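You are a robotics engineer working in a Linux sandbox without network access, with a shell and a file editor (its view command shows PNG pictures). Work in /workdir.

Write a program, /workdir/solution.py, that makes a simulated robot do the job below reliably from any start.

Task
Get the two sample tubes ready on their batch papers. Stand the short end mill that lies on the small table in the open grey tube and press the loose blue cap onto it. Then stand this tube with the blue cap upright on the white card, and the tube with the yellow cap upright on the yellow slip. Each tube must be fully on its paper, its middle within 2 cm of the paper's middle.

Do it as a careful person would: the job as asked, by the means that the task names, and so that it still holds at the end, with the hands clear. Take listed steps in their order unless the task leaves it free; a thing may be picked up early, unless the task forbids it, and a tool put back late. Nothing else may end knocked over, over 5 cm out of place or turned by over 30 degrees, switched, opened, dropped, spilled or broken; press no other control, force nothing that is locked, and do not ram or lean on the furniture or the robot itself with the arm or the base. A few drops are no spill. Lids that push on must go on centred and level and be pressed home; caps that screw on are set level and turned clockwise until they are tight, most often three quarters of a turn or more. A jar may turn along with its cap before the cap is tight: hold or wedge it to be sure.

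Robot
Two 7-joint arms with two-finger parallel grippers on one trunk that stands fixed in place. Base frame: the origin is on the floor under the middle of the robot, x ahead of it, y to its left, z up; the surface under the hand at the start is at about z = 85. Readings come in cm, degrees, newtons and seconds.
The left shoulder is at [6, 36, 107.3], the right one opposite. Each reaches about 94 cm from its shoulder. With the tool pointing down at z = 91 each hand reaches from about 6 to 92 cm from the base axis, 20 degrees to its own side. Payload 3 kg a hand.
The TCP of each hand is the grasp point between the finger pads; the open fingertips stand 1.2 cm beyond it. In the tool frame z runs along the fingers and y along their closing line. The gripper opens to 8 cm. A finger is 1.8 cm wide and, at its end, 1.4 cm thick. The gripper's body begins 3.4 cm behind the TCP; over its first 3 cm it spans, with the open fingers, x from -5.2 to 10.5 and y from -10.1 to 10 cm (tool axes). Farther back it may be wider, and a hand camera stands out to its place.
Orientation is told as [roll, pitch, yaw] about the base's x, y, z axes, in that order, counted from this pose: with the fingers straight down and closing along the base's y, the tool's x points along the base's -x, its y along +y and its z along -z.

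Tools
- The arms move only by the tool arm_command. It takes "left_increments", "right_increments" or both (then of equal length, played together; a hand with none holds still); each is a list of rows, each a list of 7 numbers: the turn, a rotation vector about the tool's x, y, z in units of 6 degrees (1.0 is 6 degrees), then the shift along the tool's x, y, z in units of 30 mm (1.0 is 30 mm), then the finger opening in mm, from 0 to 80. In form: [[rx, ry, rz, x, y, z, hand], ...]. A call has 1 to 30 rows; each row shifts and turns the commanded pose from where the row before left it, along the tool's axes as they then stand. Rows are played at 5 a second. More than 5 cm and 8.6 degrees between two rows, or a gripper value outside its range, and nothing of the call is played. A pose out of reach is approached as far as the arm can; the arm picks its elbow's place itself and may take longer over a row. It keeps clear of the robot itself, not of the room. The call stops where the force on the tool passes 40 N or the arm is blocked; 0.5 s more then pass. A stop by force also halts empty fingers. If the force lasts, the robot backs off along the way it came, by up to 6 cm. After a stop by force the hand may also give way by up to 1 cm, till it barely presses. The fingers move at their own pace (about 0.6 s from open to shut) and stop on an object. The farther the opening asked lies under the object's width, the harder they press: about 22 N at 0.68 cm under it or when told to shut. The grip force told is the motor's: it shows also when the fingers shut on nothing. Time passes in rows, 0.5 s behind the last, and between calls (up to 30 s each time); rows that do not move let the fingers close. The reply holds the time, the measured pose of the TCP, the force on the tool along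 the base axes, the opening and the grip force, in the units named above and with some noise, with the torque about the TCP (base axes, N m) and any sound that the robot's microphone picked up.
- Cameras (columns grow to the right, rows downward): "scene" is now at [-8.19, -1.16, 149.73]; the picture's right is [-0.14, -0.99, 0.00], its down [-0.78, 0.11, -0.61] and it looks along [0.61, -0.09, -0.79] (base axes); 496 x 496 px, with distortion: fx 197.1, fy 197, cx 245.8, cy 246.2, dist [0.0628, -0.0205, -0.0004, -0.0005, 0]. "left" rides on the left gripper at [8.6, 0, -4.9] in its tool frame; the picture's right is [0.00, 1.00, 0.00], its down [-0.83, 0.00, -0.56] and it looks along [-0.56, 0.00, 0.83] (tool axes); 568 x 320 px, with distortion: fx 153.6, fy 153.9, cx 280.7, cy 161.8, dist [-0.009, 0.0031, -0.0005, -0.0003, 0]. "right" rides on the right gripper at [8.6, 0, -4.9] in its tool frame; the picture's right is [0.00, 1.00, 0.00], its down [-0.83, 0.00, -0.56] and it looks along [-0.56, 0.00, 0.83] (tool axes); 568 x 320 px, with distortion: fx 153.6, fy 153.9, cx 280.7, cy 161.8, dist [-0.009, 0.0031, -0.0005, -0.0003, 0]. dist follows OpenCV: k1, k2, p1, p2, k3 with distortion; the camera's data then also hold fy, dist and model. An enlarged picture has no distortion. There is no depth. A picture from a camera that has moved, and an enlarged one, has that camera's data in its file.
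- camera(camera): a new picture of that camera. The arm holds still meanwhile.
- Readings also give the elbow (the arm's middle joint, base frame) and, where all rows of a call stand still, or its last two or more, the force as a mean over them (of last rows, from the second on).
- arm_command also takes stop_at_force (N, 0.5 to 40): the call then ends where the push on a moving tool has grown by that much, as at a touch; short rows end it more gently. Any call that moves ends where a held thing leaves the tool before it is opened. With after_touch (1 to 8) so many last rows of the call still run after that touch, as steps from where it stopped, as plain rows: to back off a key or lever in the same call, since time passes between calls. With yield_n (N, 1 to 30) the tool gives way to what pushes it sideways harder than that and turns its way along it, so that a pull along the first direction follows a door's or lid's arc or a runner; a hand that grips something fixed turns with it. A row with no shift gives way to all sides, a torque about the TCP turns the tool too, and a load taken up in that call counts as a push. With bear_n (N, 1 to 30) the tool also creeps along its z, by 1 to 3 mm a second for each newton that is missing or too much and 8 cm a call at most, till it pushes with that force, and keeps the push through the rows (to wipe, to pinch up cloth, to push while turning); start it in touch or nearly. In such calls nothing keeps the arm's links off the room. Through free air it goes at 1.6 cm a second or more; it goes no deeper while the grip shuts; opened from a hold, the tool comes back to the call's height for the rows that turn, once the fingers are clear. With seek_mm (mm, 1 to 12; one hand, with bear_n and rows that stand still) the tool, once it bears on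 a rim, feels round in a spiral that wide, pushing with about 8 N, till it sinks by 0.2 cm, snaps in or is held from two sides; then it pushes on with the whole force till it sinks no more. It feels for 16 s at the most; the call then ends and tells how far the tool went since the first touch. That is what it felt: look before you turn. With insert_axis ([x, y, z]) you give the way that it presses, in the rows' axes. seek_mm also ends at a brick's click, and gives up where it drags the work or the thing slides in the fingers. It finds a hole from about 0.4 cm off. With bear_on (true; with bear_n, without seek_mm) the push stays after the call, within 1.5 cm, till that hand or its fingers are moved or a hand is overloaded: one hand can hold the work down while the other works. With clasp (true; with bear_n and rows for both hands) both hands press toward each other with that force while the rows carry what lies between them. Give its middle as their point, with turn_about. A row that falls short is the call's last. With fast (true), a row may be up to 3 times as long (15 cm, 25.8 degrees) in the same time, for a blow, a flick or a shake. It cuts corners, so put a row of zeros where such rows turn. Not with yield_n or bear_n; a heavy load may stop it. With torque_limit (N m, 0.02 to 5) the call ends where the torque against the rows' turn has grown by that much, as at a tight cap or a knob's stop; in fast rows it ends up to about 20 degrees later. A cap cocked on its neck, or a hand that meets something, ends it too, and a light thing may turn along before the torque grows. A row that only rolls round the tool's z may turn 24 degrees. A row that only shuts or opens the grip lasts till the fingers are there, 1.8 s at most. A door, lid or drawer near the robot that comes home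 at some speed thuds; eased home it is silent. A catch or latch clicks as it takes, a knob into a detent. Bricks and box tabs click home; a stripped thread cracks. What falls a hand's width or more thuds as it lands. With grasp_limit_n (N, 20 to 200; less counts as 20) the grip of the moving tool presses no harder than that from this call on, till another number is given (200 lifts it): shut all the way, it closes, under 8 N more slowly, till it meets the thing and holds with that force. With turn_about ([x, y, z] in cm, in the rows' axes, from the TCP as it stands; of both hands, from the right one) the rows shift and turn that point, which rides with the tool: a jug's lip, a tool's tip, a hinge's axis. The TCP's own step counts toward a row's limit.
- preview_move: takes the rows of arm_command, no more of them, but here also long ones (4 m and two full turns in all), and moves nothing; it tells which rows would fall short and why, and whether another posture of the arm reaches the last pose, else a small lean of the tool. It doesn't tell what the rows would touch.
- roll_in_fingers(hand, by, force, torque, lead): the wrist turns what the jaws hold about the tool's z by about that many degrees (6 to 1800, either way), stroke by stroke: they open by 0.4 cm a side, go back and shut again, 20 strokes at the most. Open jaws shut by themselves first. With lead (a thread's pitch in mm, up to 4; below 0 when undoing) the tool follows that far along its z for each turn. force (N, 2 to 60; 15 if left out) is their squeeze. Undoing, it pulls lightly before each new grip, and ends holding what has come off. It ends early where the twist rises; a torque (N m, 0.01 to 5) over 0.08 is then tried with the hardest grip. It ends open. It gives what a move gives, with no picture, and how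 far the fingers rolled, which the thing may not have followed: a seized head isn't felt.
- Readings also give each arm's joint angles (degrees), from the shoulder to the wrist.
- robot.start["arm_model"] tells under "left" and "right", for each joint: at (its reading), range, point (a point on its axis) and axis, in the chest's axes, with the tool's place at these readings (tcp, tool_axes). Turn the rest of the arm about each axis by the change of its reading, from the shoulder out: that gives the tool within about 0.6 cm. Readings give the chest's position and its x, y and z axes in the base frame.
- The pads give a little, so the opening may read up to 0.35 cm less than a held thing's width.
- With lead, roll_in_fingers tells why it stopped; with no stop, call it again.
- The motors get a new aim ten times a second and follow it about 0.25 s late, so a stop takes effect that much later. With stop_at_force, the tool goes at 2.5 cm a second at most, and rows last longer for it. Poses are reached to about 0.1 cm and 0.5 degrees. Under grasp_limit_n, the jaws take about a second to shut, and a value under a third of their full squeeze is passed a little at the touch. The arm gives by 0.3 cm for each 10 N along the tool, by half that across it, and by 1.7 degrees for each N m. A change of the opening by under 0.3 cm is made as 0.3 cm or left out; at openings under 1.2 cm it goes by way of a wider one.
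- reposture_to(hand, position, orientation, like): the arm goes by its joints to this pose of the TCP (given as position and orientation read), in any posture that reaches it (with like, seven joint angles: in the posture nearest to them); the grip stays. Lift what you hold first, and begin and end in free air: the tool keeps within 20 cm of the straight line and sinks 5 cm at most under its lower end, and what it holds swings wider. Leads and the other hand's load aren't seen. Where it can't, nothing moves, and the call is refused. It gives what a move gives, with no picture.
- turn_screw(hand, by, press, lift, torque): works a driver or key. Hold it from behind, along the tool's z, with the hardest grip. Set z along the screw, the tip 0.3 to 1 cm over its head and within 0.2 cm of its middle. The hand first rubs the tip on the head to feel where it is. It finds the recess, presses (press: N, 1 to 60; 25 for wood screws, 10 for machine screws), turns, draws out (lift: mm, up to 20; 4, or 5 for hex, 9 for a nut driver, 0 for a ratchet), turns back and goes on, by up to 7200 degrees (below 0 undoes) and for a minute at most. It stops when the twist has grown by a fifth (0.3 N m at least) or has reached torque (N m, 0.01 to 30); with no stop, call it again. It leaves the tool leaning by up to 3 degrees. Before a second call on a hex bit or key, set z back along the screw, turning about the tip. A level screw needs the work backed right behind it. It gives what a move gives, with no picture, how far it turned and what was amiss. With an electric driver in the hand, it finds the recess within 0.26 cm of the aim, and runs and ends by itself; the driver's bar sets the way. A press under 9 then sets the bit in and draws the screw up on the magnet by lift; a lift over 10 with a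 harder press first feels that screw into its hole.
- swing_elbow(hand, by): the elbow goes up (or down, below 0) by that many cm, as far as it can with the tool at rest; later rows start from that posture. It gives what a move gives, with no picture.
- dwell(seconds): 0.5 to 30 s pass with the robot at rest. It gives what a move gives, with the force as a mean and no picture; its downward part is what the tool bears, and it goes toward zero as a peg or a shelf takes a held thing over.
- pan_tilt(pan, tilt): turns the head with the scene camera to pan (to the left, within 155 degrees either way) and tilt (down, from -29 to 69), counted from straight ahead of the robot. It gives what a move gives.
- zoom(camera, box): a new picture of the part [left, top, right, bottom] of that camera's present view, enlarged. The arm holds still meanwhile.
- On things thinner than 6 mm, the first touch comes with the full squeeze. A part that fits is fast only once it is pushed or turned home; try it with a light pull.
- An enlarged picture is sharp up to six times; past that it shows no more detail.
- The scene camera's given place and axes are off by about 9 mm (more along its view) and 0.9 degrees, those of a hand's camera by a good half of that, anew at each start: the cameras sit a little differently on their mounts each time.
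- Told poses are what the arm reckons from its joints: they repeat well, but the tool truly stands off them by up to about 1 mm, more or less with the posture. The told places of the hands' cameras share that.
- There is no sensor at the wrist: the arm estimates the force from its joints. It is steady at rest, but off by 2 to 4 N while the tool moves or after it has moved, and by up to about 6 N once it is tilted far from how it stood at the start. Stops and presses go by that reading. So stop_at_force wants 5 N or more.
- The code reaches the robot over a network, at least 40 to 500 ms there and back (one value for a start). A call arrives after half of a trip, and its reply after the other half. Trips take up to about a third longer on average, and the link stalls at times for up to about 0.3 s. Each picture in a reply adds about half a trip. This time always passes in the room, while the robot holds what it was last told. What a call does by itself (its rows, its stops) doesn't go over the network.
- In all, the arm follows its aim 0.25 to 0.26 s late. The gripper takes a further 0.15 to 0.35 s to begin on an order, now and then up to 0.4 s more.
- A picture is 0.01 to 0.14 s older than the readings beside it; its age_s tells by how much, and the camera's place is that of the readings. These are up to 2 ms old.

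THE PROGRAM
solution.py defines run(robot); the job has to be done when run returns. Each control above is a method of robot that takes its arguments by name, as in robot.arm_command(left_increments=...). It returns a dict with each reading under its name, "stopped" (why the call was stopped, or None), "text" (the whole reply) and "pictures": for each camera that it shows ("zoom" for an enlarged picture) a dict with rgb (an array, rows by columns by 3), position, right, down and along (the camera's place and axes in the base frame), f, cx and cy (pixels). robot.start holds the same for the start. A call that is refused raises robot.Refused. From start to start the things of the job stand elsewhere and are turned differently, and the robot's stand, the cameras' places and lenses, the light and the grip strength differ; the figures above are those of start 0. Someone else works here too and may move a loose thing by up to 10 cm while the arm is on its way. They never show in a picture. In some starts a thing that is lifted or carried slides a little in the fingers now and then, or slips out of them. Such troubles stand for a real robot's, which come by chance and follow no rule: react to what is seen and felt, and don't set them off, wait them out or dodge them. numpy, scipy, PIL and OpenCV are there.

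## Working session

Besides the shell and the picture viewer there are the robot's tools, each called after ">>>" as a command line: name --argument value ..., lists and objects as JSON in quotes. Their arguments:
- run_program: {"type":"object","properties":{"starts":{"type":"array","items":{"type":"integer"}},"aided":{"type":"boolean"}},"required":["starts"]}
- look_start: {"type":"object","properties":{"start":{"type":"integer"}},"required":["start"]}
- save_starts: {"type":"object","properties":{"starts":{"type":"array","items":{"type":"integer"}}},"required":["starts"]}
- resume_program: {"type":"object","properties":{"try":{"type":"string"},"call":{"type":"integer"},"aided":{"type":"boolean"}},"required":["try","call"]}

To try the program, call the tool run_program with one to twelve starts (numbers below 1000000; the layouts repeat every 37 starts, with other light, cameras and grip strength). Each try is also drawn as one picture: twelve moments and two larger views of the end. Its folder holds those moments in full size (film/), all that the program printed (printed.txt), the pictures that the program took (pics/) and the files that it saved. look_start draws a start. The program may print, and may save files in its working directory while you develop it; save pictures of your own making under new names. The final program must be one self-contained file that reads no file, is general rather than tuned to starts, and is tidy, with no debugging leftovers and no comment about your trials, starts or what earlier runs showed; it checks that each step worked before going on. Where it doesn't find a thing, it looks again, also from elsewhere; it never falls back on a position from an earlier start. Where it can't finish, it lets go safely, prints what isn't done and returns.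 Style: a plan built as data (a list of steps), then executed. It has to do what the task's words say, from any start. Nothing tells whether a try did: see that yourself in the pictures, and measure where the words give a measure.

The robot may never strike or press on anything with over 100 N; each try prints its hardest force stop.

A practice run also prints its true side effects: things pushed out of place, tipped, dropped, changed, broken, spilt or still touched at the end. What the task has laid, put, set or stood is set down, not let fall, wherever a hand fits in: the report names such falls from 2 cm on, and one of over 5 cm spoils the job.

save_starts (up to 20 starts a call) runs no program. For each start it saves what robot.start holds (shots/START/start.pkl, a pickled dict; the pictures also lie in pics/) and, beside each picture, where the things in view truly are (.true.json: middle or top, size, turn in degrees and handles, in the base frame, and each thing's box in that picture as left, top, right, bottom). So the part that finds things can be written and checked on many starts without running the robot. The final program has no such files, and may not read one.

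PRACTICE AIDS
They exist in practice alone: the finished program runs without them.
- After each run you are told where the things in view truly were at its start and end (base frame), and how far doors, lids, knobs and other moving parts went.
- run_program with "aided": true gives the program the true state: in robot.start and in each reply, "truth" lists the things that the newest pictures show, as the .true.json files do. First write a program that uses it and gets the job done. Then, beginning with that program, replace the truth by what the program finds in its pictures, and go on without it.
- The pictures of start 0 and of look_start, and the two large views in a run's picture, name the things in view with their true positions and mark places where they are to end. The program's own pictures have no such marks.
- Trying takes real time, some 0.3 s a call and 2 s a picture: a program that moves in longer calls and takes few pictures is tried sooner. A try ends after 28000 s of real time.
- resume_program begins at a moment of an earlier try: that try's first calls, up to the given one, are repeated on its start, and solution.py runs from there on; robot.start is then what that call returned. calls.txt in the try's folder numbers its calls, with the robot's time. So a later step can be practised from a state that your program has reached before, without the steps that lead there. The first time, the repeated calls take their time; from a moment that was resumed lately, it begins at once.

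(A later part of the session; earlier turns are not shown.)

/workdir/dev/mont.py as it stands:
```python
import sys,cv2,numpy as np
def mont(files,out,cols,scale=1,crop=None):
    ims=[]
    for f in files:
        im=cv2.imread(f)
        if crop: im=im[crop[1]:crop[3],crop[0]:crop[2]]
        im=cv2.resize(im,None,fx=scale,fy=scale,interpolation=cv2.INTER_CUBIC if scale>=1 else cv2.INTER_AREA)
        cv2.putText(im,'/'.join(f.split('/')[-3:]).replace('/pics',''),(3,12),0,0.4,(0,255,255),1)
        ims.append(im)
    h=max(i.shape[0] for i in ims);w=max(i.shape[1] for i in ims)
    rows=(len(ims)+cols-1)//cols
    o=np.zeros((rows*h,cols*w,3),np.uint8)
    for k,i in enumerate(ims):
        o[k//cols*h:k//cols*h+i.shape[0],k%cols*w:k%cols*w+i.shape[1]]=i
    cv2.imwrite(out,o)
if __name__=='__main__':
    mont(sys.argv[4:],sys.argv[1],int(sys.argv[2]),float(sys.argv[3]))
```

View /workdir/dev/m.png

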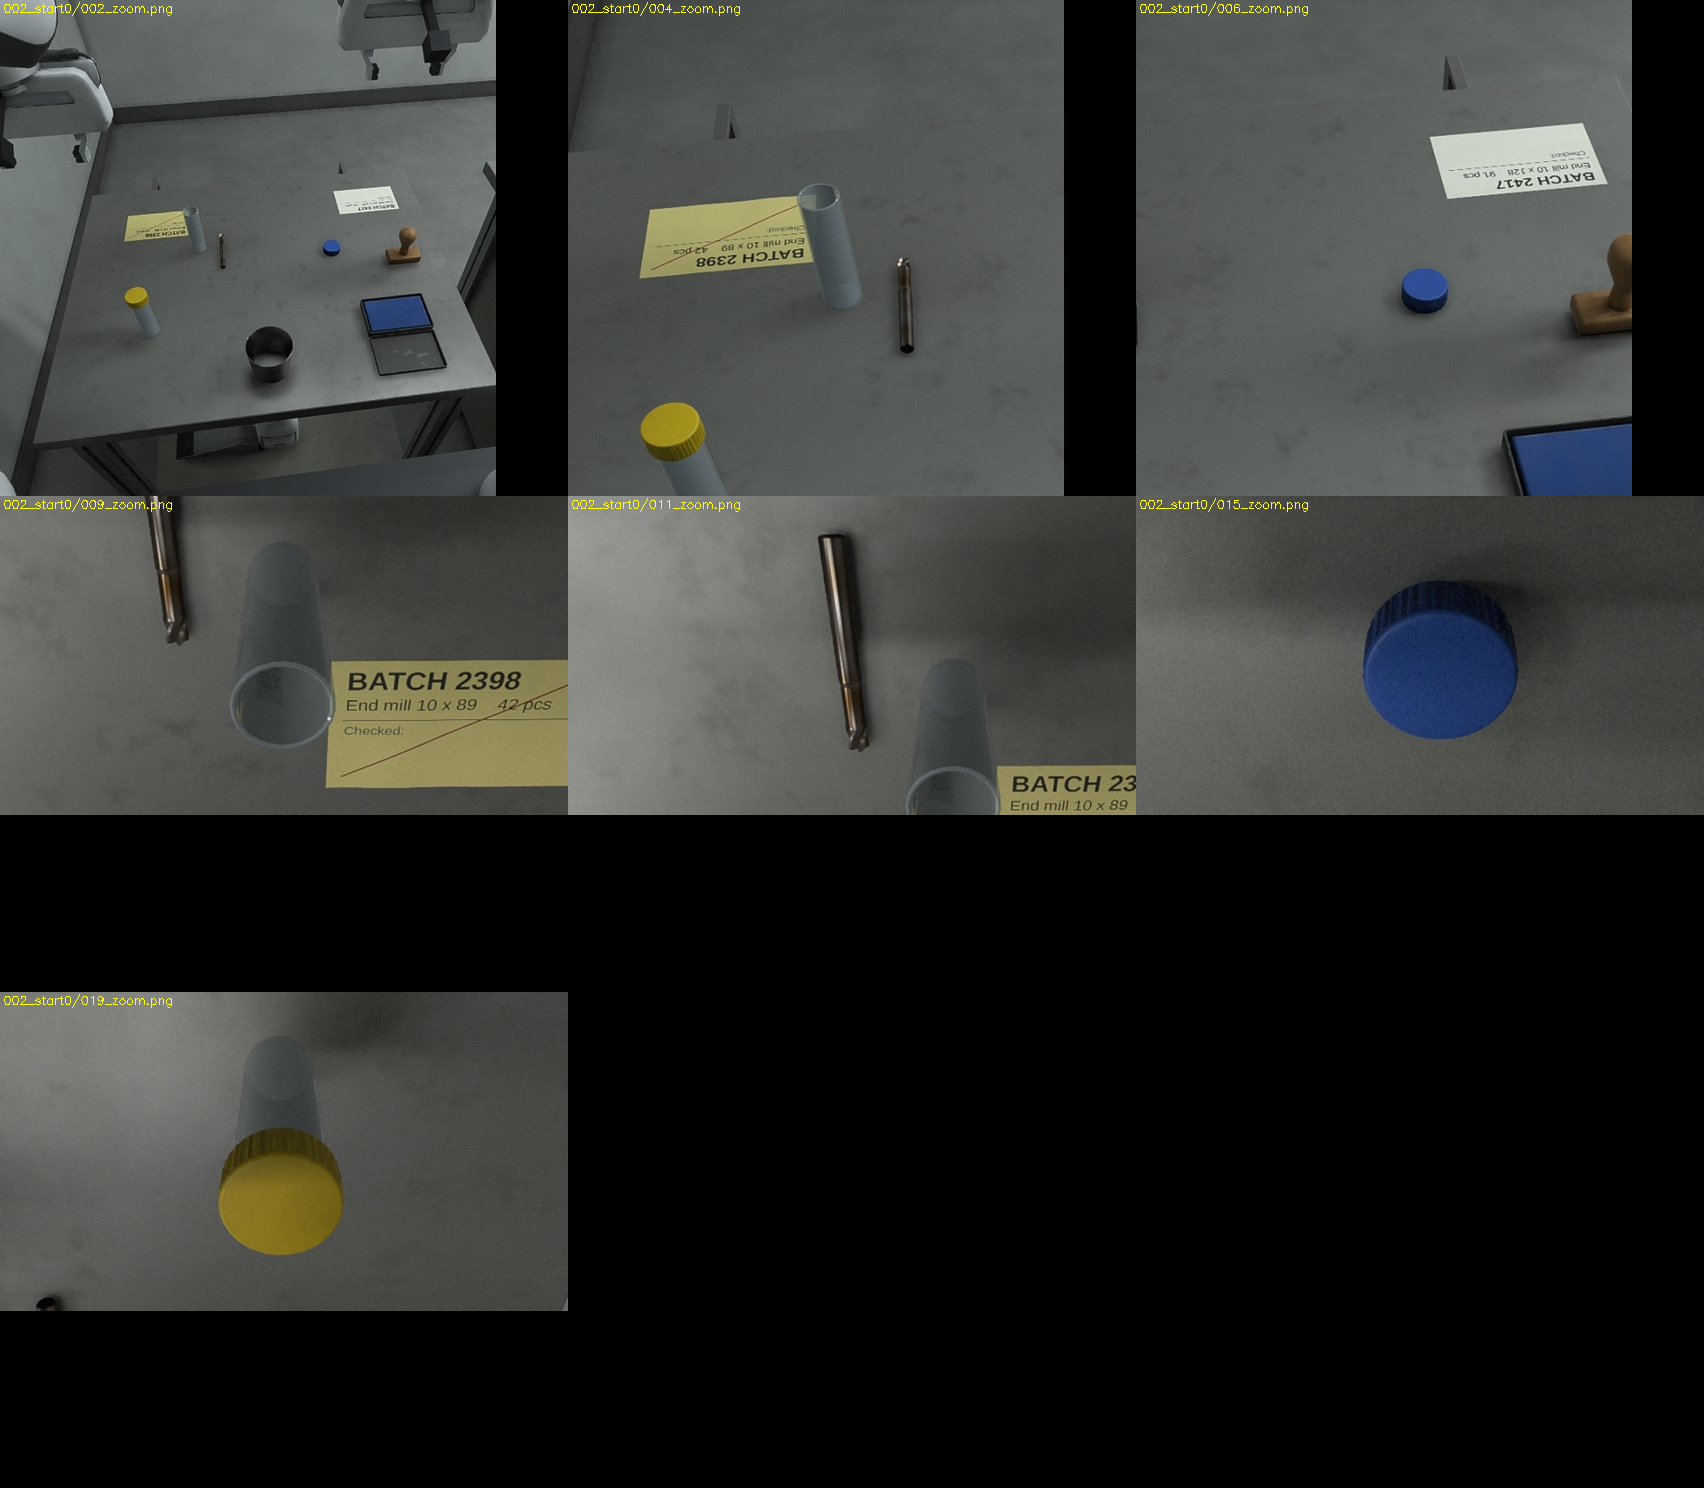

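```bash
cd /workdir; python3 - <<'E'
import sys; sys.path.insert(0,'dev')
from mont import *
mont([f'shots/{i}/pics/000_{c}.png' for i in (3,4,7,8,11,16) for c in ('right','left')],'dev/m.png',3,1)
import pickle
from scipy.spatial.transform import Rotation as Rot
R0=np.diag([-1.,1,-1])
np.set_printoptions(precision=3,suppress=True,linewidth=200)
for i in range(20):
    s=pickle.load(open(f'shots/{i}/start.pkl','rb'))
    o=f'{i}'
    for h in('left','right'):
        p=s['pictures'][h]; R=Rot.from_euler('xyz',s[h+'_orientation'],degrees=True).as_matrix()@R0
        o+=f" {h[0]} {np.round(s[h+'_position'])} {s[h+'_orientation']} cam {np.round(R.T@(p['position']-s[h+'_position']),2)} f {p['f']} {p['cx']} {p['cy']} {p['rgb'].shape[1]}"
    p=s['pictures']['scene']
    print(o, p['f'], s['head pan, tilt'])
E
```

```text
0 l [ 48.  26. 114.] [0.0, 0.0, 0.0] cam [ 8.46 -0.04 -4.97] f 153.6 280.7 161.8 568 r [ 56. -23. 118.] [0.0, 0.0, 0.0] cam [ 8.64  0.05 -4.86] f 153.6 280.7 161.8 568 197.1 [-8.0, 52.1]
1 l [ 33.   5. 115.] [0.0, 0.1, 0.0] cam [ 8.42  0.05 -4.84] f 153.6 280.7 161.8 568 r [ 46. -26. 114.] [-0.1, 0.1, 0.2] cam [ 8.64 -0.03 -4.87] f 153.6 280.7 161.8 568 213.8 [-13.9, 46.3]
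2 l [ 55.  18. 117.] [0.0, 0.0, 0.0] cam [ 8.6   0.15 -4.95] f 153.6 280.7 161.8 568 r [ 46. -23. 115.] [0.0, -0.1, 0.1] cam [ 8.63 -0.05 -4.9 ] f 153.6 280.7 161.8 568 222.6 [-7.2, 50.7]
3 l [ 56.  29. 113.] [0.0, 0.0, 0.0] cam [ 8.61 -0.16 -4.96] f 153.6 280.7 161.8 568 r [ 59. -19. 111.] [0.0, 0.1, 0.0] cam [ 8.57  0.05 -4.9 ] f 153.6 280.7 161.8 568 233.2 [7.1, 49.2]
4 l [ 48.  23. 109.] [0.0, 0.1, 0.0] cam [ 8.46  0.02 -4.96] f 153.6 280.7 161.8 568 r [ 56. -20. 113.] [0.0, 0.0, -0.1] cam [ 8.63  0.02 -4.9 ] f 153.6 280.7 161.8 568 246.6 [2.5, 53.4]
5 l [ 62.  32. 113.] [0.0, 0.0, 0.0] cam [ 8.69 -0.06 -4.95] f 153.6 280.7 161.8 568 r [ 50. -13. 112.] [0.0, 0.0, 0.1] cam [ 8.55  0.01 -4.89] f 153.6 280.7 161.8 568 215.6 [0.3, 38.8]
6 l [ 63.  16. 117.] [0.0, 0.0, -0.1] cam [ 8.64 -0.11 -4.94] f 153.6 280.7 161.8 568 r [ 54. -26. 111.] [0.0, 0.0, 0.0] cam [ 8.56  0.02 -4.87] f 153.6 280.7 161.8 568 222.5 [-4.4, 44.0]
7 l [ 64.  29. 110.] [0.0, 0.0, 0.0] cam [ 8.69  0.01 -4.93] f 153.6 280.7 161.8 568 r [ 63. -28. 110.] [0.0, 0.0, 0.1] cam [ 8.55 -0.05 -4.9 ] f 153.6 280.7 161.8 568 204.4 [8.9, 46.0]
8 l [ 65.  19. 111.] [0.0, 0.2, 0.0] cam [ 8.73 -0.01 -4.97] f 153.6 280.7 161.8 568 r [ 48. -19. 114.] [0.1, 0.0, 0.1] cam [ 8.54 -0.02 -4.87] f 153.6 280.7 161.8 568 209.0 [-6.2, 51.2]
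9 l [ 60.  22. 112.] [0.0, 0.0, 0.0] cam [ 8.55  0.09 -4.95] f 153.6 280.7 161.8 568 r [ 60. -22. 108.] [0.0, 0.0, 0.0] cam [ 8.63 -0.01 -4.88] f 153.6 280.7 161.8 568 207.6 [-1.2, 37.1]
10 l [ 58.  27. 109.] [0.0, 0.0, 0.0] cam [ 8.68 -0.06 -4.97] f 153.6 280.7 161.8 568 r [ 62. -30. 118.] [0.0, -0.1, 0.1] cam [ 8.56 -0.01 -4.88] f 153.6 280.7 161.8 568 229.8 [2.3, 43.8]
11 l [ 54.  13. 115.] [0.0, 0.0, 0.0] cam [ 8.48  0.06 -4.97] f 153.6 280.7 161.8 568 r [ 57. -29. 116.] [0.0, -0.1, 0.0] cam [ 8.65 -0.02 -4.88] f 153.6 280.7 161.8 568 238.3 [-4.8, 47.6]
12 l [ 64.  21. 116.] [0.0, 0.0, 0.1] cam [ 8.51  0.03 -4.94] f 153.6 280.7 161.8 568 r [ 60. -23. 109.] [0.0, -0.1, 0.2] cam [ 8.65  0.04 -4.88] f 153.6 280.7 161.8 568 198.3 [-11.8, 33.7]
13 l [ 33.   4. 117.] [0.1, 0.0, 0.1] cam [ 8.7  -0.03 -4.95] f 153.6 280.7 161.8 568 r [ 54. -43. 109.] [0.0, 0.0, 0.1] cam [ 8.56  0.   -4.88] f 153.6 280.7 161.8 568 221.6 [-11.0, 40.4]
14 l [ 61.  25. 113.] [0.2, 0.0, 0.1] cam [ 8.69 -0.01 -4.96] f 153.6 280.7 161.8 568 r [ 63. -24. 110.] [0.0, 0.0, 0.1] cam [ 8.55 -0.03 -4.87] f 153.6 280.7 161.8 568 206.2 [7.9, 52.4]
15 l [ 63.  27. 108.] [0.0, 0.0, 0.0] cam [ 8.6   0.14 -4.99] f 153.6 280.7 161.8 568 r [ 49. -28. 108.] [0.0, 0.0, 0.0] cam [ 8.65 -0.06 -4.89] f 153.6 280.7 161.8 568 203.7 [4.4, 52.7]
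16 l [ 57.  16. 112.] [0.0, 0.0, 0.0] cam [ 8.57  0.08 -4.96] f 153.6 280.7 161.8 568 r [ 49. -31. 118.] [-0.1, 0.1, 0.0] cam [ 8.64 -0.05 -4.87] f 153.6 280.7 161.8 568 225.2 [6.8, 43.7]
17 l [ 62.  18. 118.] [0.1, 0.0, 0.1] cam [ 8.64 -0.11 -4.97] f 153.6 280.7 161.8 568 r [ 44. -32. 113.] [0.0, 0.0, 0.1] cam [ 8.56  0.06 -4.88] f 153.6 280.7 161.8 568 213.4 [-0.2, 53.5]
18 l [ 49.  17. 110.] [0.1, 0.1, 0.0] cam [ 8.6  -0.11 -4.98] f 153.6 280.7 161.8 568 r [ 57. -25. 111.] [0.0, 0.0, 0.0] cam [ 8.58  0.04 -4.88] f 153.6 280.7 161.8 568 204.8 [3.1, 54.9]
19 l [ 43.  56. 112.] [0.0, 0.0, 0.0] cam [ 8.65  0.12 -4.99] f 153.6 280.7 161.8 568 r [ 53. -40. 112.] [0.0, 0.1, 0.1] cam [ 8.58 -0.06 -4.9 ] f 153.6 280.7 161.8 568 244.9 [-14.4, 47.6]
```

View /workdir/dev/m.png

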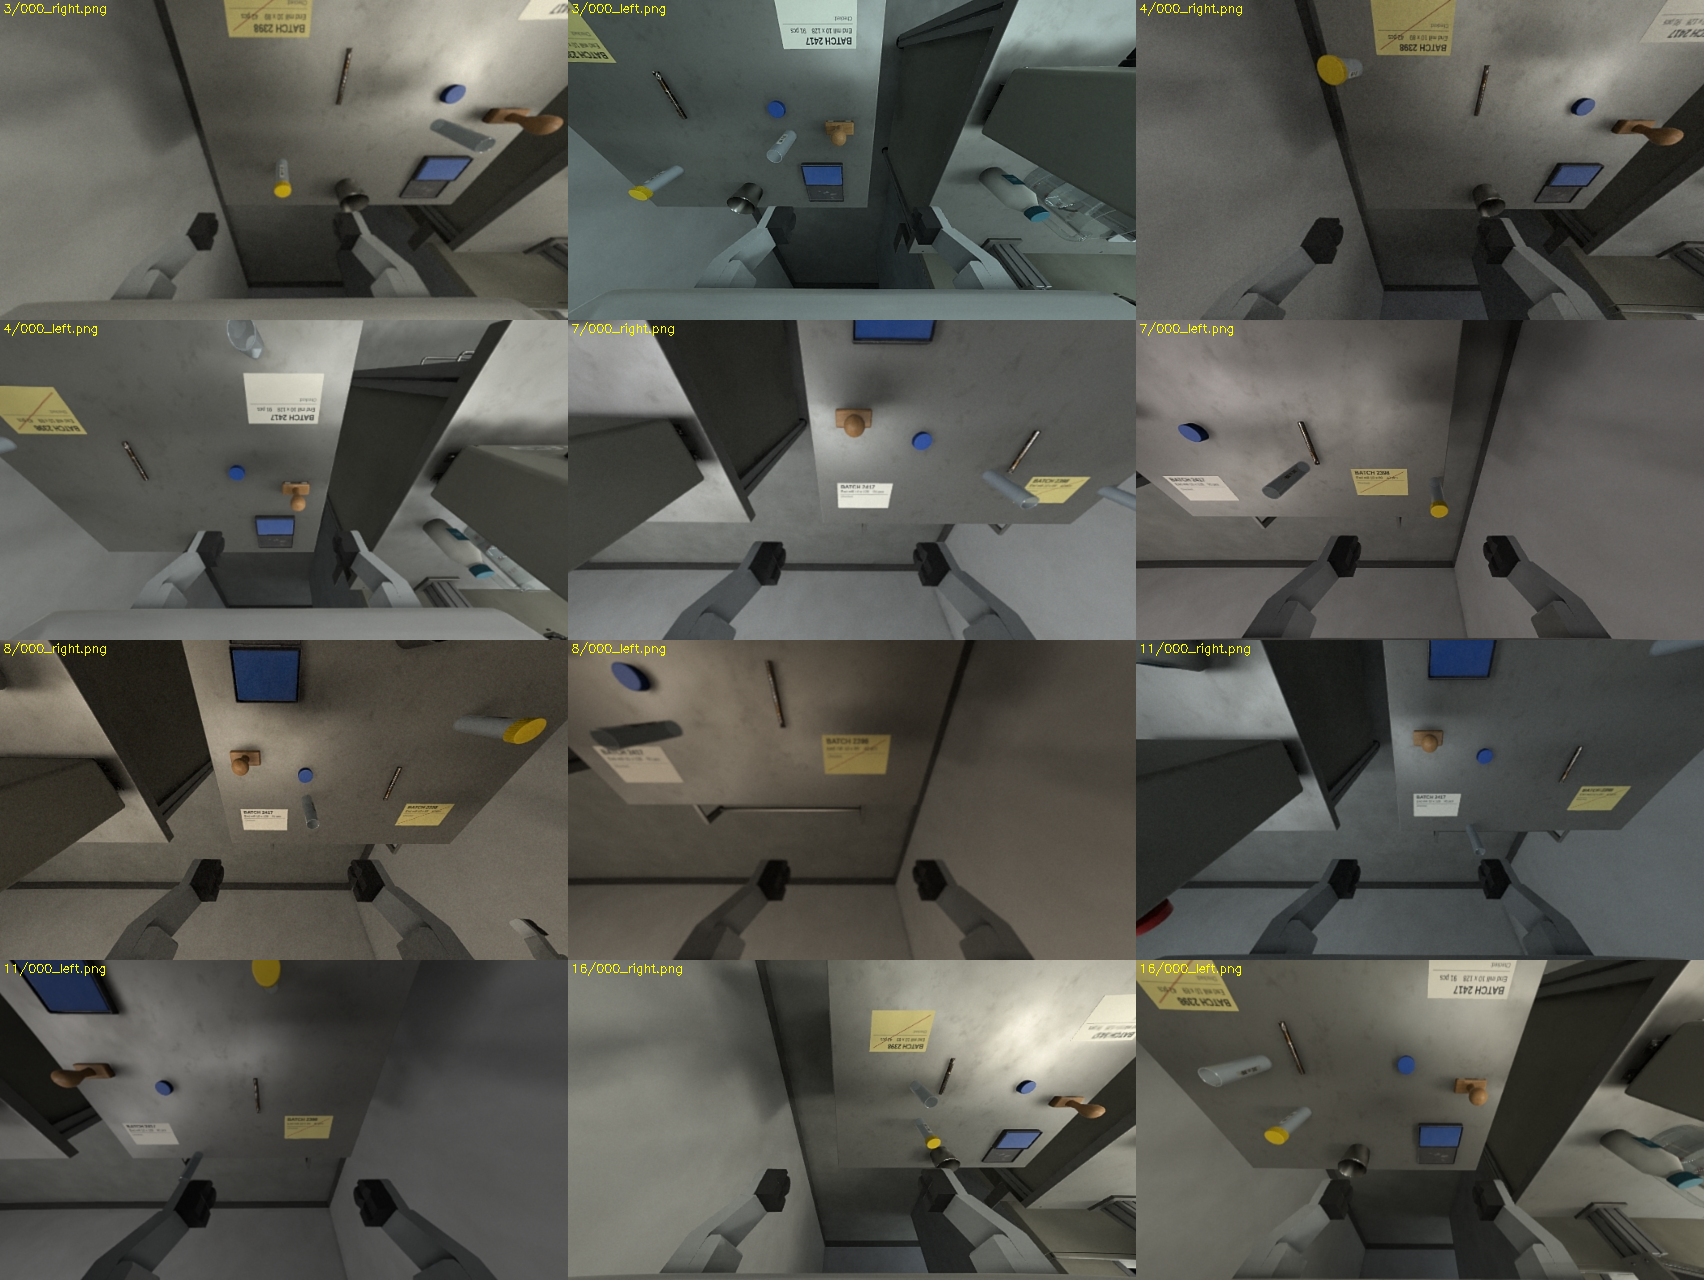

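```bash
cd /workdir; cat > dev/lib0.py <<'E'
import numpy as np, cv2, pickle
from scipy.spatial.transform import Rotation as Rot
np.set_printoptions(precision=2,suppress=True,linewidth=200)
R0=np.diag([-1.,1,-1])
def pose(s,h): return np.array(s[h+'_position']), Rot.from_euler('xyz',s[h+'_orientation'],degrees=True).as_matrix()@R0
def ori(yaw,pitch=0): return Rot.from_euler('z',yaw,degrees=True).as_matrix()@R0@Rot.from_euler('y',pitch,degrees=True).as_matrix()
def proj(p,P):
    d=np.array(P)-p['position']; z=d@p['along']
    return np.array([p['cx']+p['f']*(d@p['right'])/z,p['cy']+p['f']*(d@p['down'])/z])
class B:
    def __init__(s,robot): s.r=robot; s.s=robot.start; s.w={h:robot.start[h+'_width']*10 for h in('left','right')}
    def rep(b,h,tag=''):
        s=b.s; print(tag,'t',s['t'],h,s[h+'_position'],s[h+'_orientation'],'F',s[h+'_contact_force'],'w',s[h+'_width'],s[h+'_grip_force'],'q',s[h+'_joint angles'],s['stopped'],[l for l in s['text'].split('\n') if not l.startswith(('left','right','t:','chest','head'))])
    def move(b,h,p,R=None,w=None,v=3,hold=0,**kw):
        p=np.array(p,float); p0,Ra=pose(b.s,h)
        if R is None: R=Ra
        if w is not None: b.w[h]=w
        rv=Rot.from_matrix(Ra.T@R).as_rotvec()
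        n=int(max(np.linalg.norm(p-p0)/v,np.degrees(np.linalg.norm(rv))/6))+1
        rows=[];Rc=Ra
        for i in range(n):
            rows.append(list(np.degrees(rv)/n/6)+list(Rc.T@(p-p0)/n/3)+[b.w[h]]); Rc=Rc@Rot.from_rotvec(rv/n).as_matrix()
        rows+=[[0]*6+[b.w[h]]]*hold
        for i in range(0,len(rows),30):
            b.s=b.r.arm_command(**{h+'_increments':rows[i:i+30]},**kw)
            if b.s['stopped']: break
        b.rep(h,f'move {p}')
    def grip(b,h,w,n=3,**kw):
        b.w[h]=w; b.s=b.r.arm_command(**{h+'_increments':[[0]*6+[w]]*n},**kw); b.rep(h,f'grip {w}')
    def zoom(b,c,P,half):
        r=b.r.camera(camera=c); p=r['pictures'][c]
        u=proj(p,P)
        r=b.r.zoom(camera=c,box=[int(u[0]-half),int(u[1]-half),int(u[0]+half),int(u[1]+half)])
        b.truth(r); return r
    def truth(b,r=None):
        r=r or b.r.camera(camera='scene')
        print('   TRUTH',[(t['name'].split()[-1],t['centre'],t.get('tilt')) for t in r.get('truth',[]) if t['name'] in('short sample mill','short tool tube','tube cap')])
E
cat dev/lib0.py > solution.py; cat >> solution.py <<'E'
def run(robot):
    b=B(robot); L='left'; Rr='right'
    print(robot.preview_move(left_increments=[[0,0,0,-20,0,0,80]]))
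    b.move(L,[58.2,11.5,100],ori(0),50)
    b.move(L,[58.2,11.5,93],v=2)
    b.grip(L,0)
    b.zoom('scene',[58.2,11.5,92],40)
    b.move(L,[58.2,11.5,95])
    b.move(L,[55,-3,95])
    b.move(L,[55,-3,92.5],v=0.3,stop_at_force=6)
    b.grip(L,50)
    b.move(L,[55,-3,100])
    b.move(L,[48,10,103])
    b.truth()
    b.move(L,[52.55,7,95],ori(-45),30)
    b.move(L,[39.5,19.4,100],ori(0),50)
    b.move(L,[39.5,19.4,92.6],v=2)
    b.grip(L,0)
    b.zoom('scene',[39.5,19.4,92],40)
    b.move(L,[39.5,19.4,95])
    b.move(L,[35,32,95])
    b.move(L,[35,32,92],v=0.3,stop_at_force=6)
    b.grip(L,50)
    b.move(L,[35,32,100])
    b.truth()
E
```

```text
(no output)
```

>>> run_program --starts '[0]' --aided true

```text
start 0: the program ran to its end; ended at 34 s after 25 calls; force stops 0; side effects: none; picture: runs/003_start0/film.png
truly, at the start (base frame, cm): short sample mill middle [56.5, 7.0, 85.5], turned 90.0 degrees; tube top [58.2, 11.5, 85.4], turned 72.0 degrees; short tool tube middle [58.2, 11.5, 89.7], turned 72.0 degrees; batch card middle [68.0, -24.0, 85.0], turned 90.0 degrees; short tool tube middle [39.5, 19.4, 89.7], turned 55.0 degrees; spent batch slip middle [66.0, 20.0, 85.0], its own corners [[69.8, 13.7, 85.0], [69.8, 26.3, 85.0], [62.2, 26.3, 85.0], [62.2, 13.6, 85.0]], 100% lying open; tube cap middle [39.5, 19.4, 94.0], turned 55.0 degrees; rubber stamp middle [50.0, -27.0, 88.9], turned 90.0 degrees; tube cap middle [54.0, -14.0, 85.7], turned 90.0 degrees; ink pad middle [33.0, -22.0, 85.8], turned 90.0 degrees; emergency stop middle [64.7, -62.0, 113.0], slid to -0.0 (shut 0.0, open 0.8); sample cup middle [30.0, 0.0, 88.0], turned 90.0 degrees
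truly, at the end (base frame, cm): short sample mill middle [55.4, -14.2, 85.5], turned -93.0 degrees; tube top [55.1, -2.9, 85.4], turned 77.0 degrees; short tool tube middle [55.1, -2.9, 89.7], turned 77.0 degrees; batch card middle [68.0, -24.0, 85.0], turned 90.0 degrees; short tool tube middle [35.1, 32.0, 89.7], turned 54.0 degrees; spent batch slip middle [66.0, 20.0, 85.0], its own corners [[69.8, 13.7, 85.0], [69.8, 26.3, 85.0], [62.2, 26.3, 85.0], [62.2, 13.6, 85.0]], 100% lying open; tube cap middle [35.1, 32.0, 94.0], turned 54.0 degrees; rubber stamp middle [50.0, -27.0, 88.9], turned 90.0 degrees; tube cap middle [53.9, -16.3, 85.7], turned 96.0 degrees; sample cup middle [30.0, 0.0, 88.0], turned 90.0 degrees; ink pad middle [33.0, -22.0, 85.8], turned 90.0 degrees; emergency stop middle [64.7, -62.0, 113.0], slid to -0.0 (shut 0.0, open 0.8)
truly, parts that move: emergency stop slides from 0 (shut) to 8 (open) mm: -0 at the start, -0 to -0 on the way, -0 at the end
8 left [54.98, -2.98, 99.94] [0.0, 0.0, 0.0] F [2.4, -1.3, 1.1] w 5.0 0.0 q [21.1, 18.2, 19.1, 106.2, -7.0, 56.7, 43.0] None []
move [ 48.  10. 103.] t 15.8 left [48.04, 9.94, 103.04] [-0.2, 0.0, 0.0] F [1.4, -1.1, 0.0] w 5.0 0.1 q [14.9, -6.7, 16.5, 132.4, 2.5, 53.9, 29.9] None []
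   TRUTH [('mill', [55.4, -14.2, 85.5], 90), ('tube', [55.1, -2.9, 89.7], 0), ('tube', [39.5, 19.4, 89.7], 0), ('cap', [39.5, 19.4, 94.0], 0), ('cap', [53.9, -16.3, 85.7], 0)]
move [52.55  7.   95.  ] t 18.5 left [52.52, 7.03, 95.05] [0.0, 0.2, -45.0] F [1.6, 0.2, 2.4] w 3.0 0.1 q [15.0, 9.6, 17.1, 126.0, -4.0, 45.1, -10.3] None []
move [ 39.5  19.4 100. ] t 21.0 left [39.51, 19.44, 99.92] [0.0, -0.2, 0.3] F [1.4, -0.2, -0.7] w 5.0 0.1 q [12.0, -25.9, 14.8, 155.7, 8.3, 49.5, 20.2] None []
move [39.5 19.4 92.6] t 22.5 left [39.47, 19.36, 92.6] [0.2, -0.1, 0.0] F [0.4, 1.6, 0.0] w 5.0 0.1 q [11.2, -15.7, 16.6, 159.9, 7.4, 35.4, 21.2] None []
grip 0 t 24.3 left [39.47, 19.36, 92.62] [0.1, -0.1, 0.1] F [0.4, 1.6, -0.1] w 2.73 21.7 q [11.2, -15.7, 16.6, 159.9, 7.4, 35.4, 21.2] None []
   TRUTH [('mill', [55.4, -14.2, 85.5], 90), ('tube', [55.1, -2.9, 89.7], 0), ('tube', [39.5, 19.4, 89.7], 0), ('cap', [39.5, 19.4, 94.0], 0), ('cap', [53.9, -16.3, 85.7], 0)]
move [39.5 19.4 95. ] t 26.1 left [39.49, 19.46, 94.99] [0.1, -0.1, 0.1] F [2.6, -1.6, 1.3] w 2.73 21.9 q [11.6, -19.5, 15.9, 158.9, 8.0, 40.2, 20.6] None []
move [35. 32. 95.] t 27.9 left [34.98, 31.97, 94.91] [0.1, -0.1, 0.1] F [1.7, -2.3, 1.1] w 2.73 22.3 q [4.5, -36.4, 4.4, 172.6, 3.6, 43.7, 5.5] None []
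move [35. 32. 92.] t 30.7 left [35.07, 31.93, 92.6] [0.1, -0.1, 0.1] F [3.0, 0.3, 1.2] w 2.73 21.8 q [1.9, -31.9, 8.1, 173.7, 6.7, 38.0, 3.5] stopped in row 10 (left hand): the force on the tool changed by as much as was asked; the commanded pose now lies on the row's line, as far along as the tool got ["stopped in row 10 (left hand): the force on the tool changed by as much as was asked; the commanded pose now lies on the row's line, as far along as the tool got"]
grip 50 t 32.4 left [35.06, 31.95, 92.6] [0.1, -0.1, 0.0] F [3.0, -1.2, 0.9] w 5.03 0.1 q [1.9, -31.9, 8.1, 173.7, 6.7, 38.0, 3.5] None []
move [ 35.  32. 100.] t 33.8 left [34.89, 32.03, 99.95] [0.1, -0.2, 0.0] F [1.6, -0.6, -1.1] w 5.03 0.1 q [1.8, -44.1, 6.9, 168.6, 5.6, 55.2, 3.5] None []
   TRUTH [('mill', [55.4, -14.2, 85.5], 90), ('tube', [55.1, -2.9, 89.7], 0), ('tube', [35.1, 32.0, 89.7], 0), ('cap', [35.1, 32.0, 94.0], 0), ('cap', [53.9, -16.3, 85.7], 0)]
```

```bash
cd /workdir; head -14 runs/003_start0/printed.txt | cut -c1-330; ls runs/003_start0/film
```

```text
{'stopped': None, 'text': 'left hand would fall short: row 1 (row 1: the arm is stretched; short by 27.3 cm and 0.0 degrees; no clear posture reaches the last pose from here)', 'left hand would fall short': 'row 1 (row 1: the arm is stretched; short by 27.3 cm and 0.0 degrees; no clear posture reaches the last pose from here)', 
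move [ 58.2  11.5 100. ] t 2.6 left [58.17, 11.44, 100.01] [0.1, 0.1, 0.0] F [1.7, 0.5, -0.1] w 5.0 0.0 q [9.9, 9.7, 15.9, 117.5, -3.3, 53.3, 27.5] None []
move [58.2 11.5 93. ] t 4.2 left [58.19, 11.5, 92.96] [0.0, 0.0, 0.0] F [1.2, -0.3, 0.9] w 5.0 0.0 q [10.5, 15.8, 15.0, 120.8, -5.8, 44.1, 29.1] None []
grip 0 t 5.9 left [58.19, 11.51, 92.99] [0.0, 0.0, 0.0] F [1.9, 0.2, 1.3] w 2.75 22.0 q [10.5, 15.8, 15.0, 120.8, -5.8, 44.1, 29.1] None []
   TRUTH [('mill', [56.5, 7.0, 85.5], 90), ('tube', [58.2, 11.6, 89.7], 0), ('tube', [39.5, 19.4, 89.7], 0), ('cap', [39.5, 19.4, 94.0], 0), ('cap', [54.0, -14.0, 85.7], 0)]
move [58.2 11.5 95. ] t 7.7 left [58.2, 11.57, 94.99] [0.0, 0.0, 0.0] F [0.3, -0.3, 0.2] w 2.77 0.0 q [10.3, 13.8, 15.2, 120.2, -4.9, 46.6, 28.5] None []
move [55. -3. 95.] t 9.5 left [55.01, -3.0, 94.98] [0.0, 0.0, 0.0] F [2.4, -0.5, 0.7] w 2.7 21.7 q [21.5, 22.0, 18.4, 108.5, -8.8, 50.8, 44.3] None []
move [55.  -3.  92.5] t 10.8 left [55.04, -3.04, 94.97] [0.0, 0.0, 0.0] F [3.4, 0.6, 0.7] w 2.7 22.4 q [21.5, 22.1, 18.4, 108.5, -8.7, 50.8, 44.2] stopped in row 3 (left hand): the force on the tool changed by as much as was asked; the commanded pose now lies on the row's line, as far along as the tool got ["stopped in row 3 (le
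grip 50 t 12.6 left [55.04, -3.04, 94.97] [0.0, 0.0, 0.0] F [3.4, 0.6, 0.8] w 5.0 0.1 q [21.5, 22.1, 18.4, 108.5, -8.8, 50.8, 44.2] None []
move [ 55.  -3. 100.] t 13.8 left [54.98, -2.98, 99.94] [0.0, 0.0, 0.0] F [2.4, -1.3, 1.1] w 5.0 0.0 q [21.1, 18.2, 19.1, 106.2, -7.0, 56.7, 43.0] None []
move [ 48.  10. 103.] t 15.8 left [48.04, 9.94, 103.04] [-0.2, 0.0, 0.0] F [1.4, -1.1, 0.0] w 5.0 0.1 q [14.9, -6.7, 16.5, 132.4, 2.5, 53.9, 29.9] None []
   TRUTH [('mill', [55.4, -14.2, 85.5], 90), ('tube', [55.1, -2.9, 89.7], 0), ('tube', [39.5, 19.4, 89.7], 0), ('cap', [39.5, 19.4, 94.0], 0), ('cap', [53.9, -16.3, 85.7], 0)]
move [52.55  7.   95.  ] t 18.5 left [52.52, 7.03, 95.05] [0.0, 0.2, -45.0] F [1.6, 0.2, 2.4] w 3.0 0.1 q [15.0, 9.6, 17.1, 126.0, -4.0, 45.1, -10.3] None []
move [ 39.5  19.4 100. ] t 21.0 left [39.51, 19.44, 99.92] [0.0, -0.2, 0.3] F [1.4, -0.2, -0.7] w 5.0 0.1 q [12.0, -25.9, 14.8, 155.7, 8.3, 49.5, 20.2] None []
00_0s.png
01_6s.png
02_6s.png
03_6s.png
04_13s.png
05_16s.png
06_23s.png
07_25s.png
08_31s.png
09_31s.png
10_34s.png
11_34s.png
```

View /workdir/runs/003_start0/film.png

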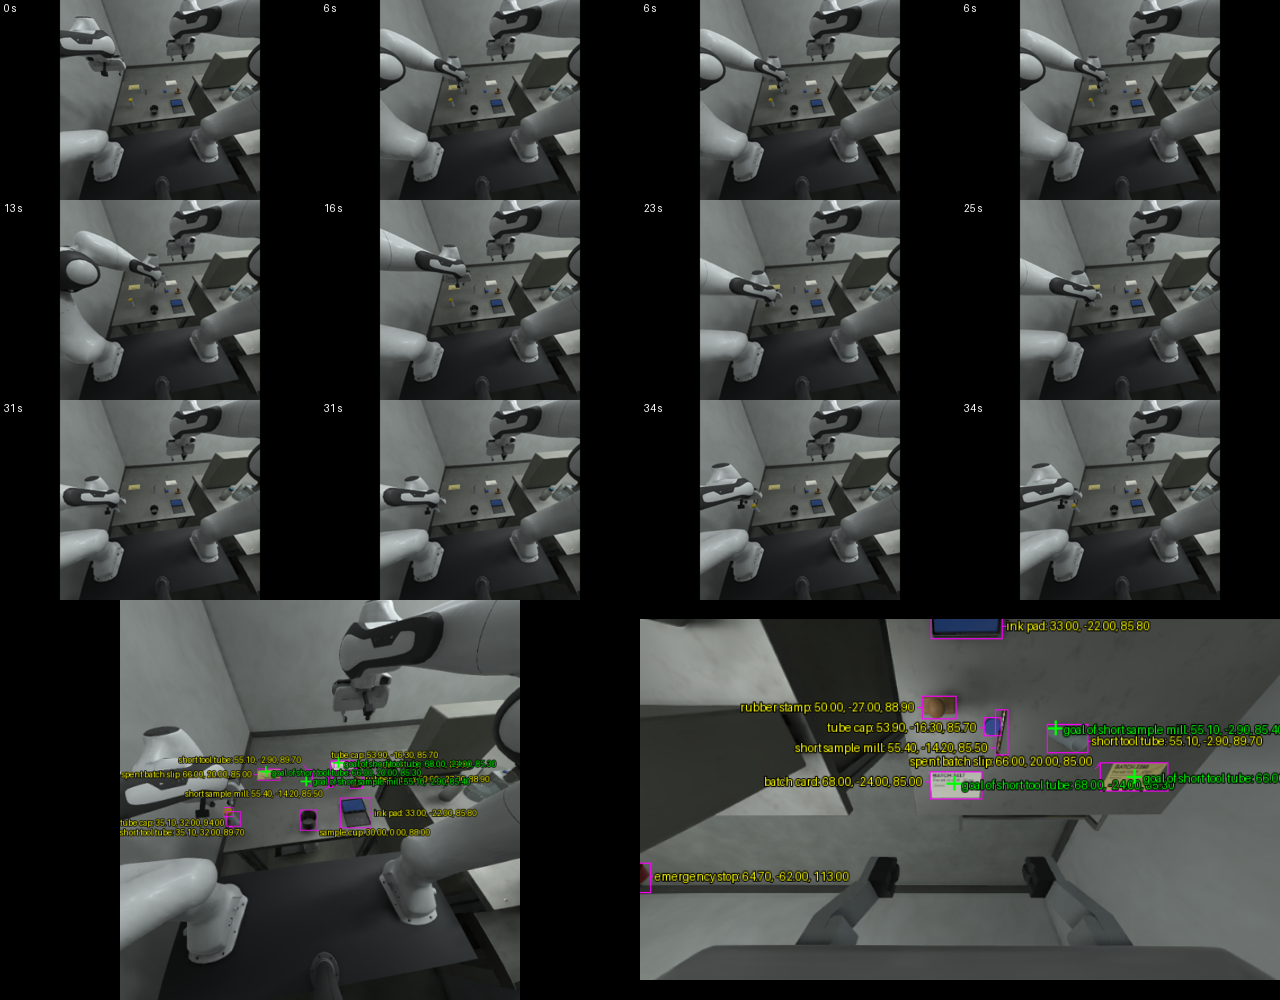

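```bash
cd /workdir; cat dev/lib0.py > solution.py; cat >> solution.py <<'E'
def run(robot):
    b=B(robot); L='left'; Rr='right'
    T=robot.start['truth']
    mill=np.array([t for t in T if t['name']=='short sample mill'][0]['centre'])
    tube=np.array([t for t in T if t['name']=='tube'][0]['top'])
    cap=np.array([t for t in T if t['name']=='tube cap' and t['centre'][2]<87][0]['centre'])
    b.move(Rr,[45,-35,115],ori(0))
    g=mill+[-4.45+0.5,0,0]
    b.move(L,[g[0],g[1],100],ori(0),30)
    b.move(L,[g[0],g[1],88],v=2)
    b.move(L,[g[0],g[1],85.8],v=0.3,stop_at_force=6)
    b.move(L,pose(b.s,L)[0]+[0,0,0.12])
    b.grip(L,0)
    b.zoom(L,g+[3,0,0],60)
    b.move(L,[g[0],g[1],92],v=1)
    b.zoom(L,g+[3,0,6],60)
    b.move(L,[g[0],g[1],101],v=2)
    R=ori(90,-90)
    print(R)
    b.move(L,[tube[0],tube[1]+5,106],R,v=2)
    b.move(L,[tube[0],tube[1]+0.4,104],R,v=2)
    b.zoom(L,[tube[0],tube[1],98],50)
    b.zoom('scene',[tube[0],tube[1],98],50)
    b.move(L,[tube[0],tube[1]+0.4,95.5],R,v=0.5,stop_at_force=6)
    b.zoom(L,[tube[0],tube[1],94],50)
    b.zoom('scene',[tube[0],tube[1],94],50)
    b.grip(L,30)
    b.zoom(L,[tube[0],tube[1],94],50)
    b.move(L,[tube[0],tube[1]+0.4,104],R,v=2)
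    b.move(L,[cap[0],cap[1],104],ori(0),50)
    b.move(L,[cap[0],cap[1],86.5],ori(0),v=1.5)
    b.grip(L,0)
    b.move(L,[cap[0],cap[1],100],ori(0),v=1.5)
    b.move(L,[tube[0],tube[1],99],ori(0),v=1.5)
    b.zoom(L,[tube[0],tube[1],97],50)
    b.move(L,[tube[0],tube[1],96.5],ori(0),v=1.5)
    for z in np.arange(96.2,93.9,-0.2):
        b.move(L,[tube[0],tube[1],z],ori(0),v=1.5,hold=2)
        if b.s['left_contact_force'][2]>25: break
    b.zoom(L,[tube[0],tube[1],94],50)
    b.grip(L,50)
    b.move(L,[tube[0],tube[1],100],ori(0),v=1.5)
    b.zoom(L,[tube[0],tube[1],94],50)
E
```

```text
(no output)
```

>>> run_program --starts '[6]' --aided true

```text
start 6: the program crashed; ended at 18 s after 16 calls; force stops 0; side effects: sample is still touched; picture: runs/004_start6/film.png
truly, at the start (base frame, cm): short sample mill middle [66.5, 2.0, 85.5], turned 90.0 degrees; tube top [51.5, -12.9, 85.4], turned -173.0 degrees; short tool tube middle [51.5, -12.9, 89.7], turned -173.0 degrees; batch card middle [78.0, -29.0, 85.0], turned 90.0 degrees; short tool tube middle [61.5, 24.0, 89.7], turned 169.0 degrees; spent batch slip middle [76.0, 15.0, 85.0], its own corners [[79.8, 8.7, 85.0], [79.8, 21.3, 85.0], [72.2, 21.3, 85.0], [72.2, 8.6, 85.0]], 100% lying open; tube cap middle [61.5, 24.0, 94.0], turned 169.0 degrees; rubber stamp middle [60.0, -32.0, 88.9], turned 90.0 degrees; ink pad middle [43.0, -27.0, 85.8], turned 90.0 degrees; tube cap middle [64.0, -19.0, 85.7], turned 90.0 degrees; sample cup middle [40.0, -5.0, 88.0], turned 90.0 degrees
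truly, at the end (base frame, cm): short sample mill middle [59.2, -1.4, 106.0], turned 140.0 degrees; tube top [51.5, -12.9, 85.4], turned -173.0 degrees; short tool tube middle [51.5, -12.9, 89.7], turned -173.0 degrees; batch card middle [78.0, -29.0, 85.0], turned 90.0 degrees; short tool tube middle [61.5, 24.0, 89.7], turned 169.0 degrees; spent batch slip middle [76.0, 15.0, 85.0], its own corners [[79.8, 8.7, 85.0], [79.8, 21.3, 85.0], [72.2, 21.3, 85.0], [72.2, 8.6, 85.0]], 100% lying open; sample cup middle [40.0, -5.0, 88.0], turned 90.0 degrees; tube cap middle [64.0, -19.0, 85.7], turned 90.0 degrees; tube cap middle [61.5, 24.0, 94.0], turned 169.0 degrees; ink pad middle [43.0, -27.0, 85.8], turned 90.0 degrees; rubber stamp middle [60.0, -32.0, 88.9], turned 90.0 degrees; bottle cap middle [46.0, -73.0, 98.0], turned 90.0 degrees
02, 86.25] [0.1, 0.2, 0.0] F [0.2, 0.3, 0.6] w 2.94 0.2 q [23.0, 34.5, 8.9, 101.6, -7.1, 44.6, 35.5] stopped in row 8 (left hand): the force on the tool changed by as much as was asked; the commanded pose now lies on the row's line, as far along as the tool got ["stopped in row 8 (left hand): the force on the tool changed by as much as was asked; the commanded pose now lies on the row's line, as far along as the tool got"]
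move [62.53  2.02 86.37] t 8.8 left [62.53, 2.01, 86.37] [0.1, 0.2, 0.0] F [0.6, 0.2, 0.0] w 2.94 0.1 q [23.0, 34.5, 8.9, 101.6, -7.1, 44.7, 35.5] None []
grip 0 t 10.4 left [62.52, 2.0, 86.36] [0.1, 0.2, 0.0] F [0.6, 0.2, 0.0] w 0.89 25.8 q [23.0, 34.4, 8.9, 101.6, -7.2, 44.7, 35.5] None []
   TRUTH [('mill', [66.5, 2.0, 85.5], 90), ('tube', [51.5, -12.9, 89.7], 0), ('tube', [61.5, 24.0, 89.7], 0), ('cap', [64.0, -19.0, 85.7], 0), ('cap', [61.5, 24.0, 94.0], 0)]
move [62.55  2.   92.  ] t 12.4 left [62.55, 2.06, 91.95] [0.1, 0.3, 0.1] F [-0.1, 0.5, -1.8] w 0.89 26.2 q [22.5, 29.3, 9.5, 100.9, -6.0, 50.7, 34.7] None []
   TRUTH [('mill', [66.5, 2.1, 91.1], 90), ('tube', [51.5, -12.9, 89.7], 0), ('tube', [61.5, 24.0, 89.7], 0), ('cap', [64.0, -19.0, 85.7], 0), ('cap', [61.5, 24.0, 94.0], 0)]
move [ 62.55   2.   101.  ] t 14.2 left [62.47, 1.94, 101.09] [0.0, 0.2, 0.0] F [0.3, 0.1, -2.4] w 0.89 26.5 q [22.2, 22.7, 10.3, 96.8, -4.5, 61.1, 33.9] None []
[[-0. -1.  0.]
 [-0.  0.  1.]
 [-1.  0. -0.]]
move [ 51.5  -7.9 106. ] t 17.2 left [56.54, -3.3, 103.68] [27.9, -45.7, 28.5] F [0.4, 3.3, -2.9] w 0.89 26.3 q [52.3, 31.5, -1.4, 84.5, -44.3, 92.1, 101.3] None []
move [ 51.5 -12.5 104. ] t 18.0 left [56.55, -3.28, 103.67] [27.9, -45.6, 28.5] F [0.4, 3.3, -2.9] w 0.89 26.1 q [52.3, 31.5, -1.4, 84.5, -44.3, 92.1, 101.3] None []
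Traceback (most recent call last):
  File "solution.py", line 59, in run
    b.zoom(L,[tube[0],tube[1],98],50)
    ~~~~~~^^^^^^^^^^^^^^^^^^^^^^^^^^^
  File "solution.py", line 33, in zoom
    r=b.r.zoom(camera=c,box=[int(u[0]-half),int(u[1]-half),int(u[0]+half),int(u[1]+half)])
Refused: 886 is not a number from 0 to 568
```

```bash
cd /workdir; python3 - <<'E'
s=open('dev/lib0.py').read()
s=s.replace("""s['stopped'],[l for l in s['text'].split('\\n') if not l.startswith(('left','right','t:','chest','head'))])""","""[l[:200] for l in s['text'].split('\\n') if not l.startswith(('left_','right_','t:','chest','head')) and 'joints allow' not in l])""")
s=s.replace("u=proj(p,P)\n","u=proj(p,P); H,W=p['rgb'].shape[:2]; u=np.clip(u,half,[W-half,H-half])\n")
t=open('solution.py').read()
t=t[t.index('def run(robot)'):].replace('ori(90,-90)','ori(90,90)')
open('dev/lib0.py','w').write(s)
open('solution.py','w').write(s+t)
E
```

```text
(no output)
```

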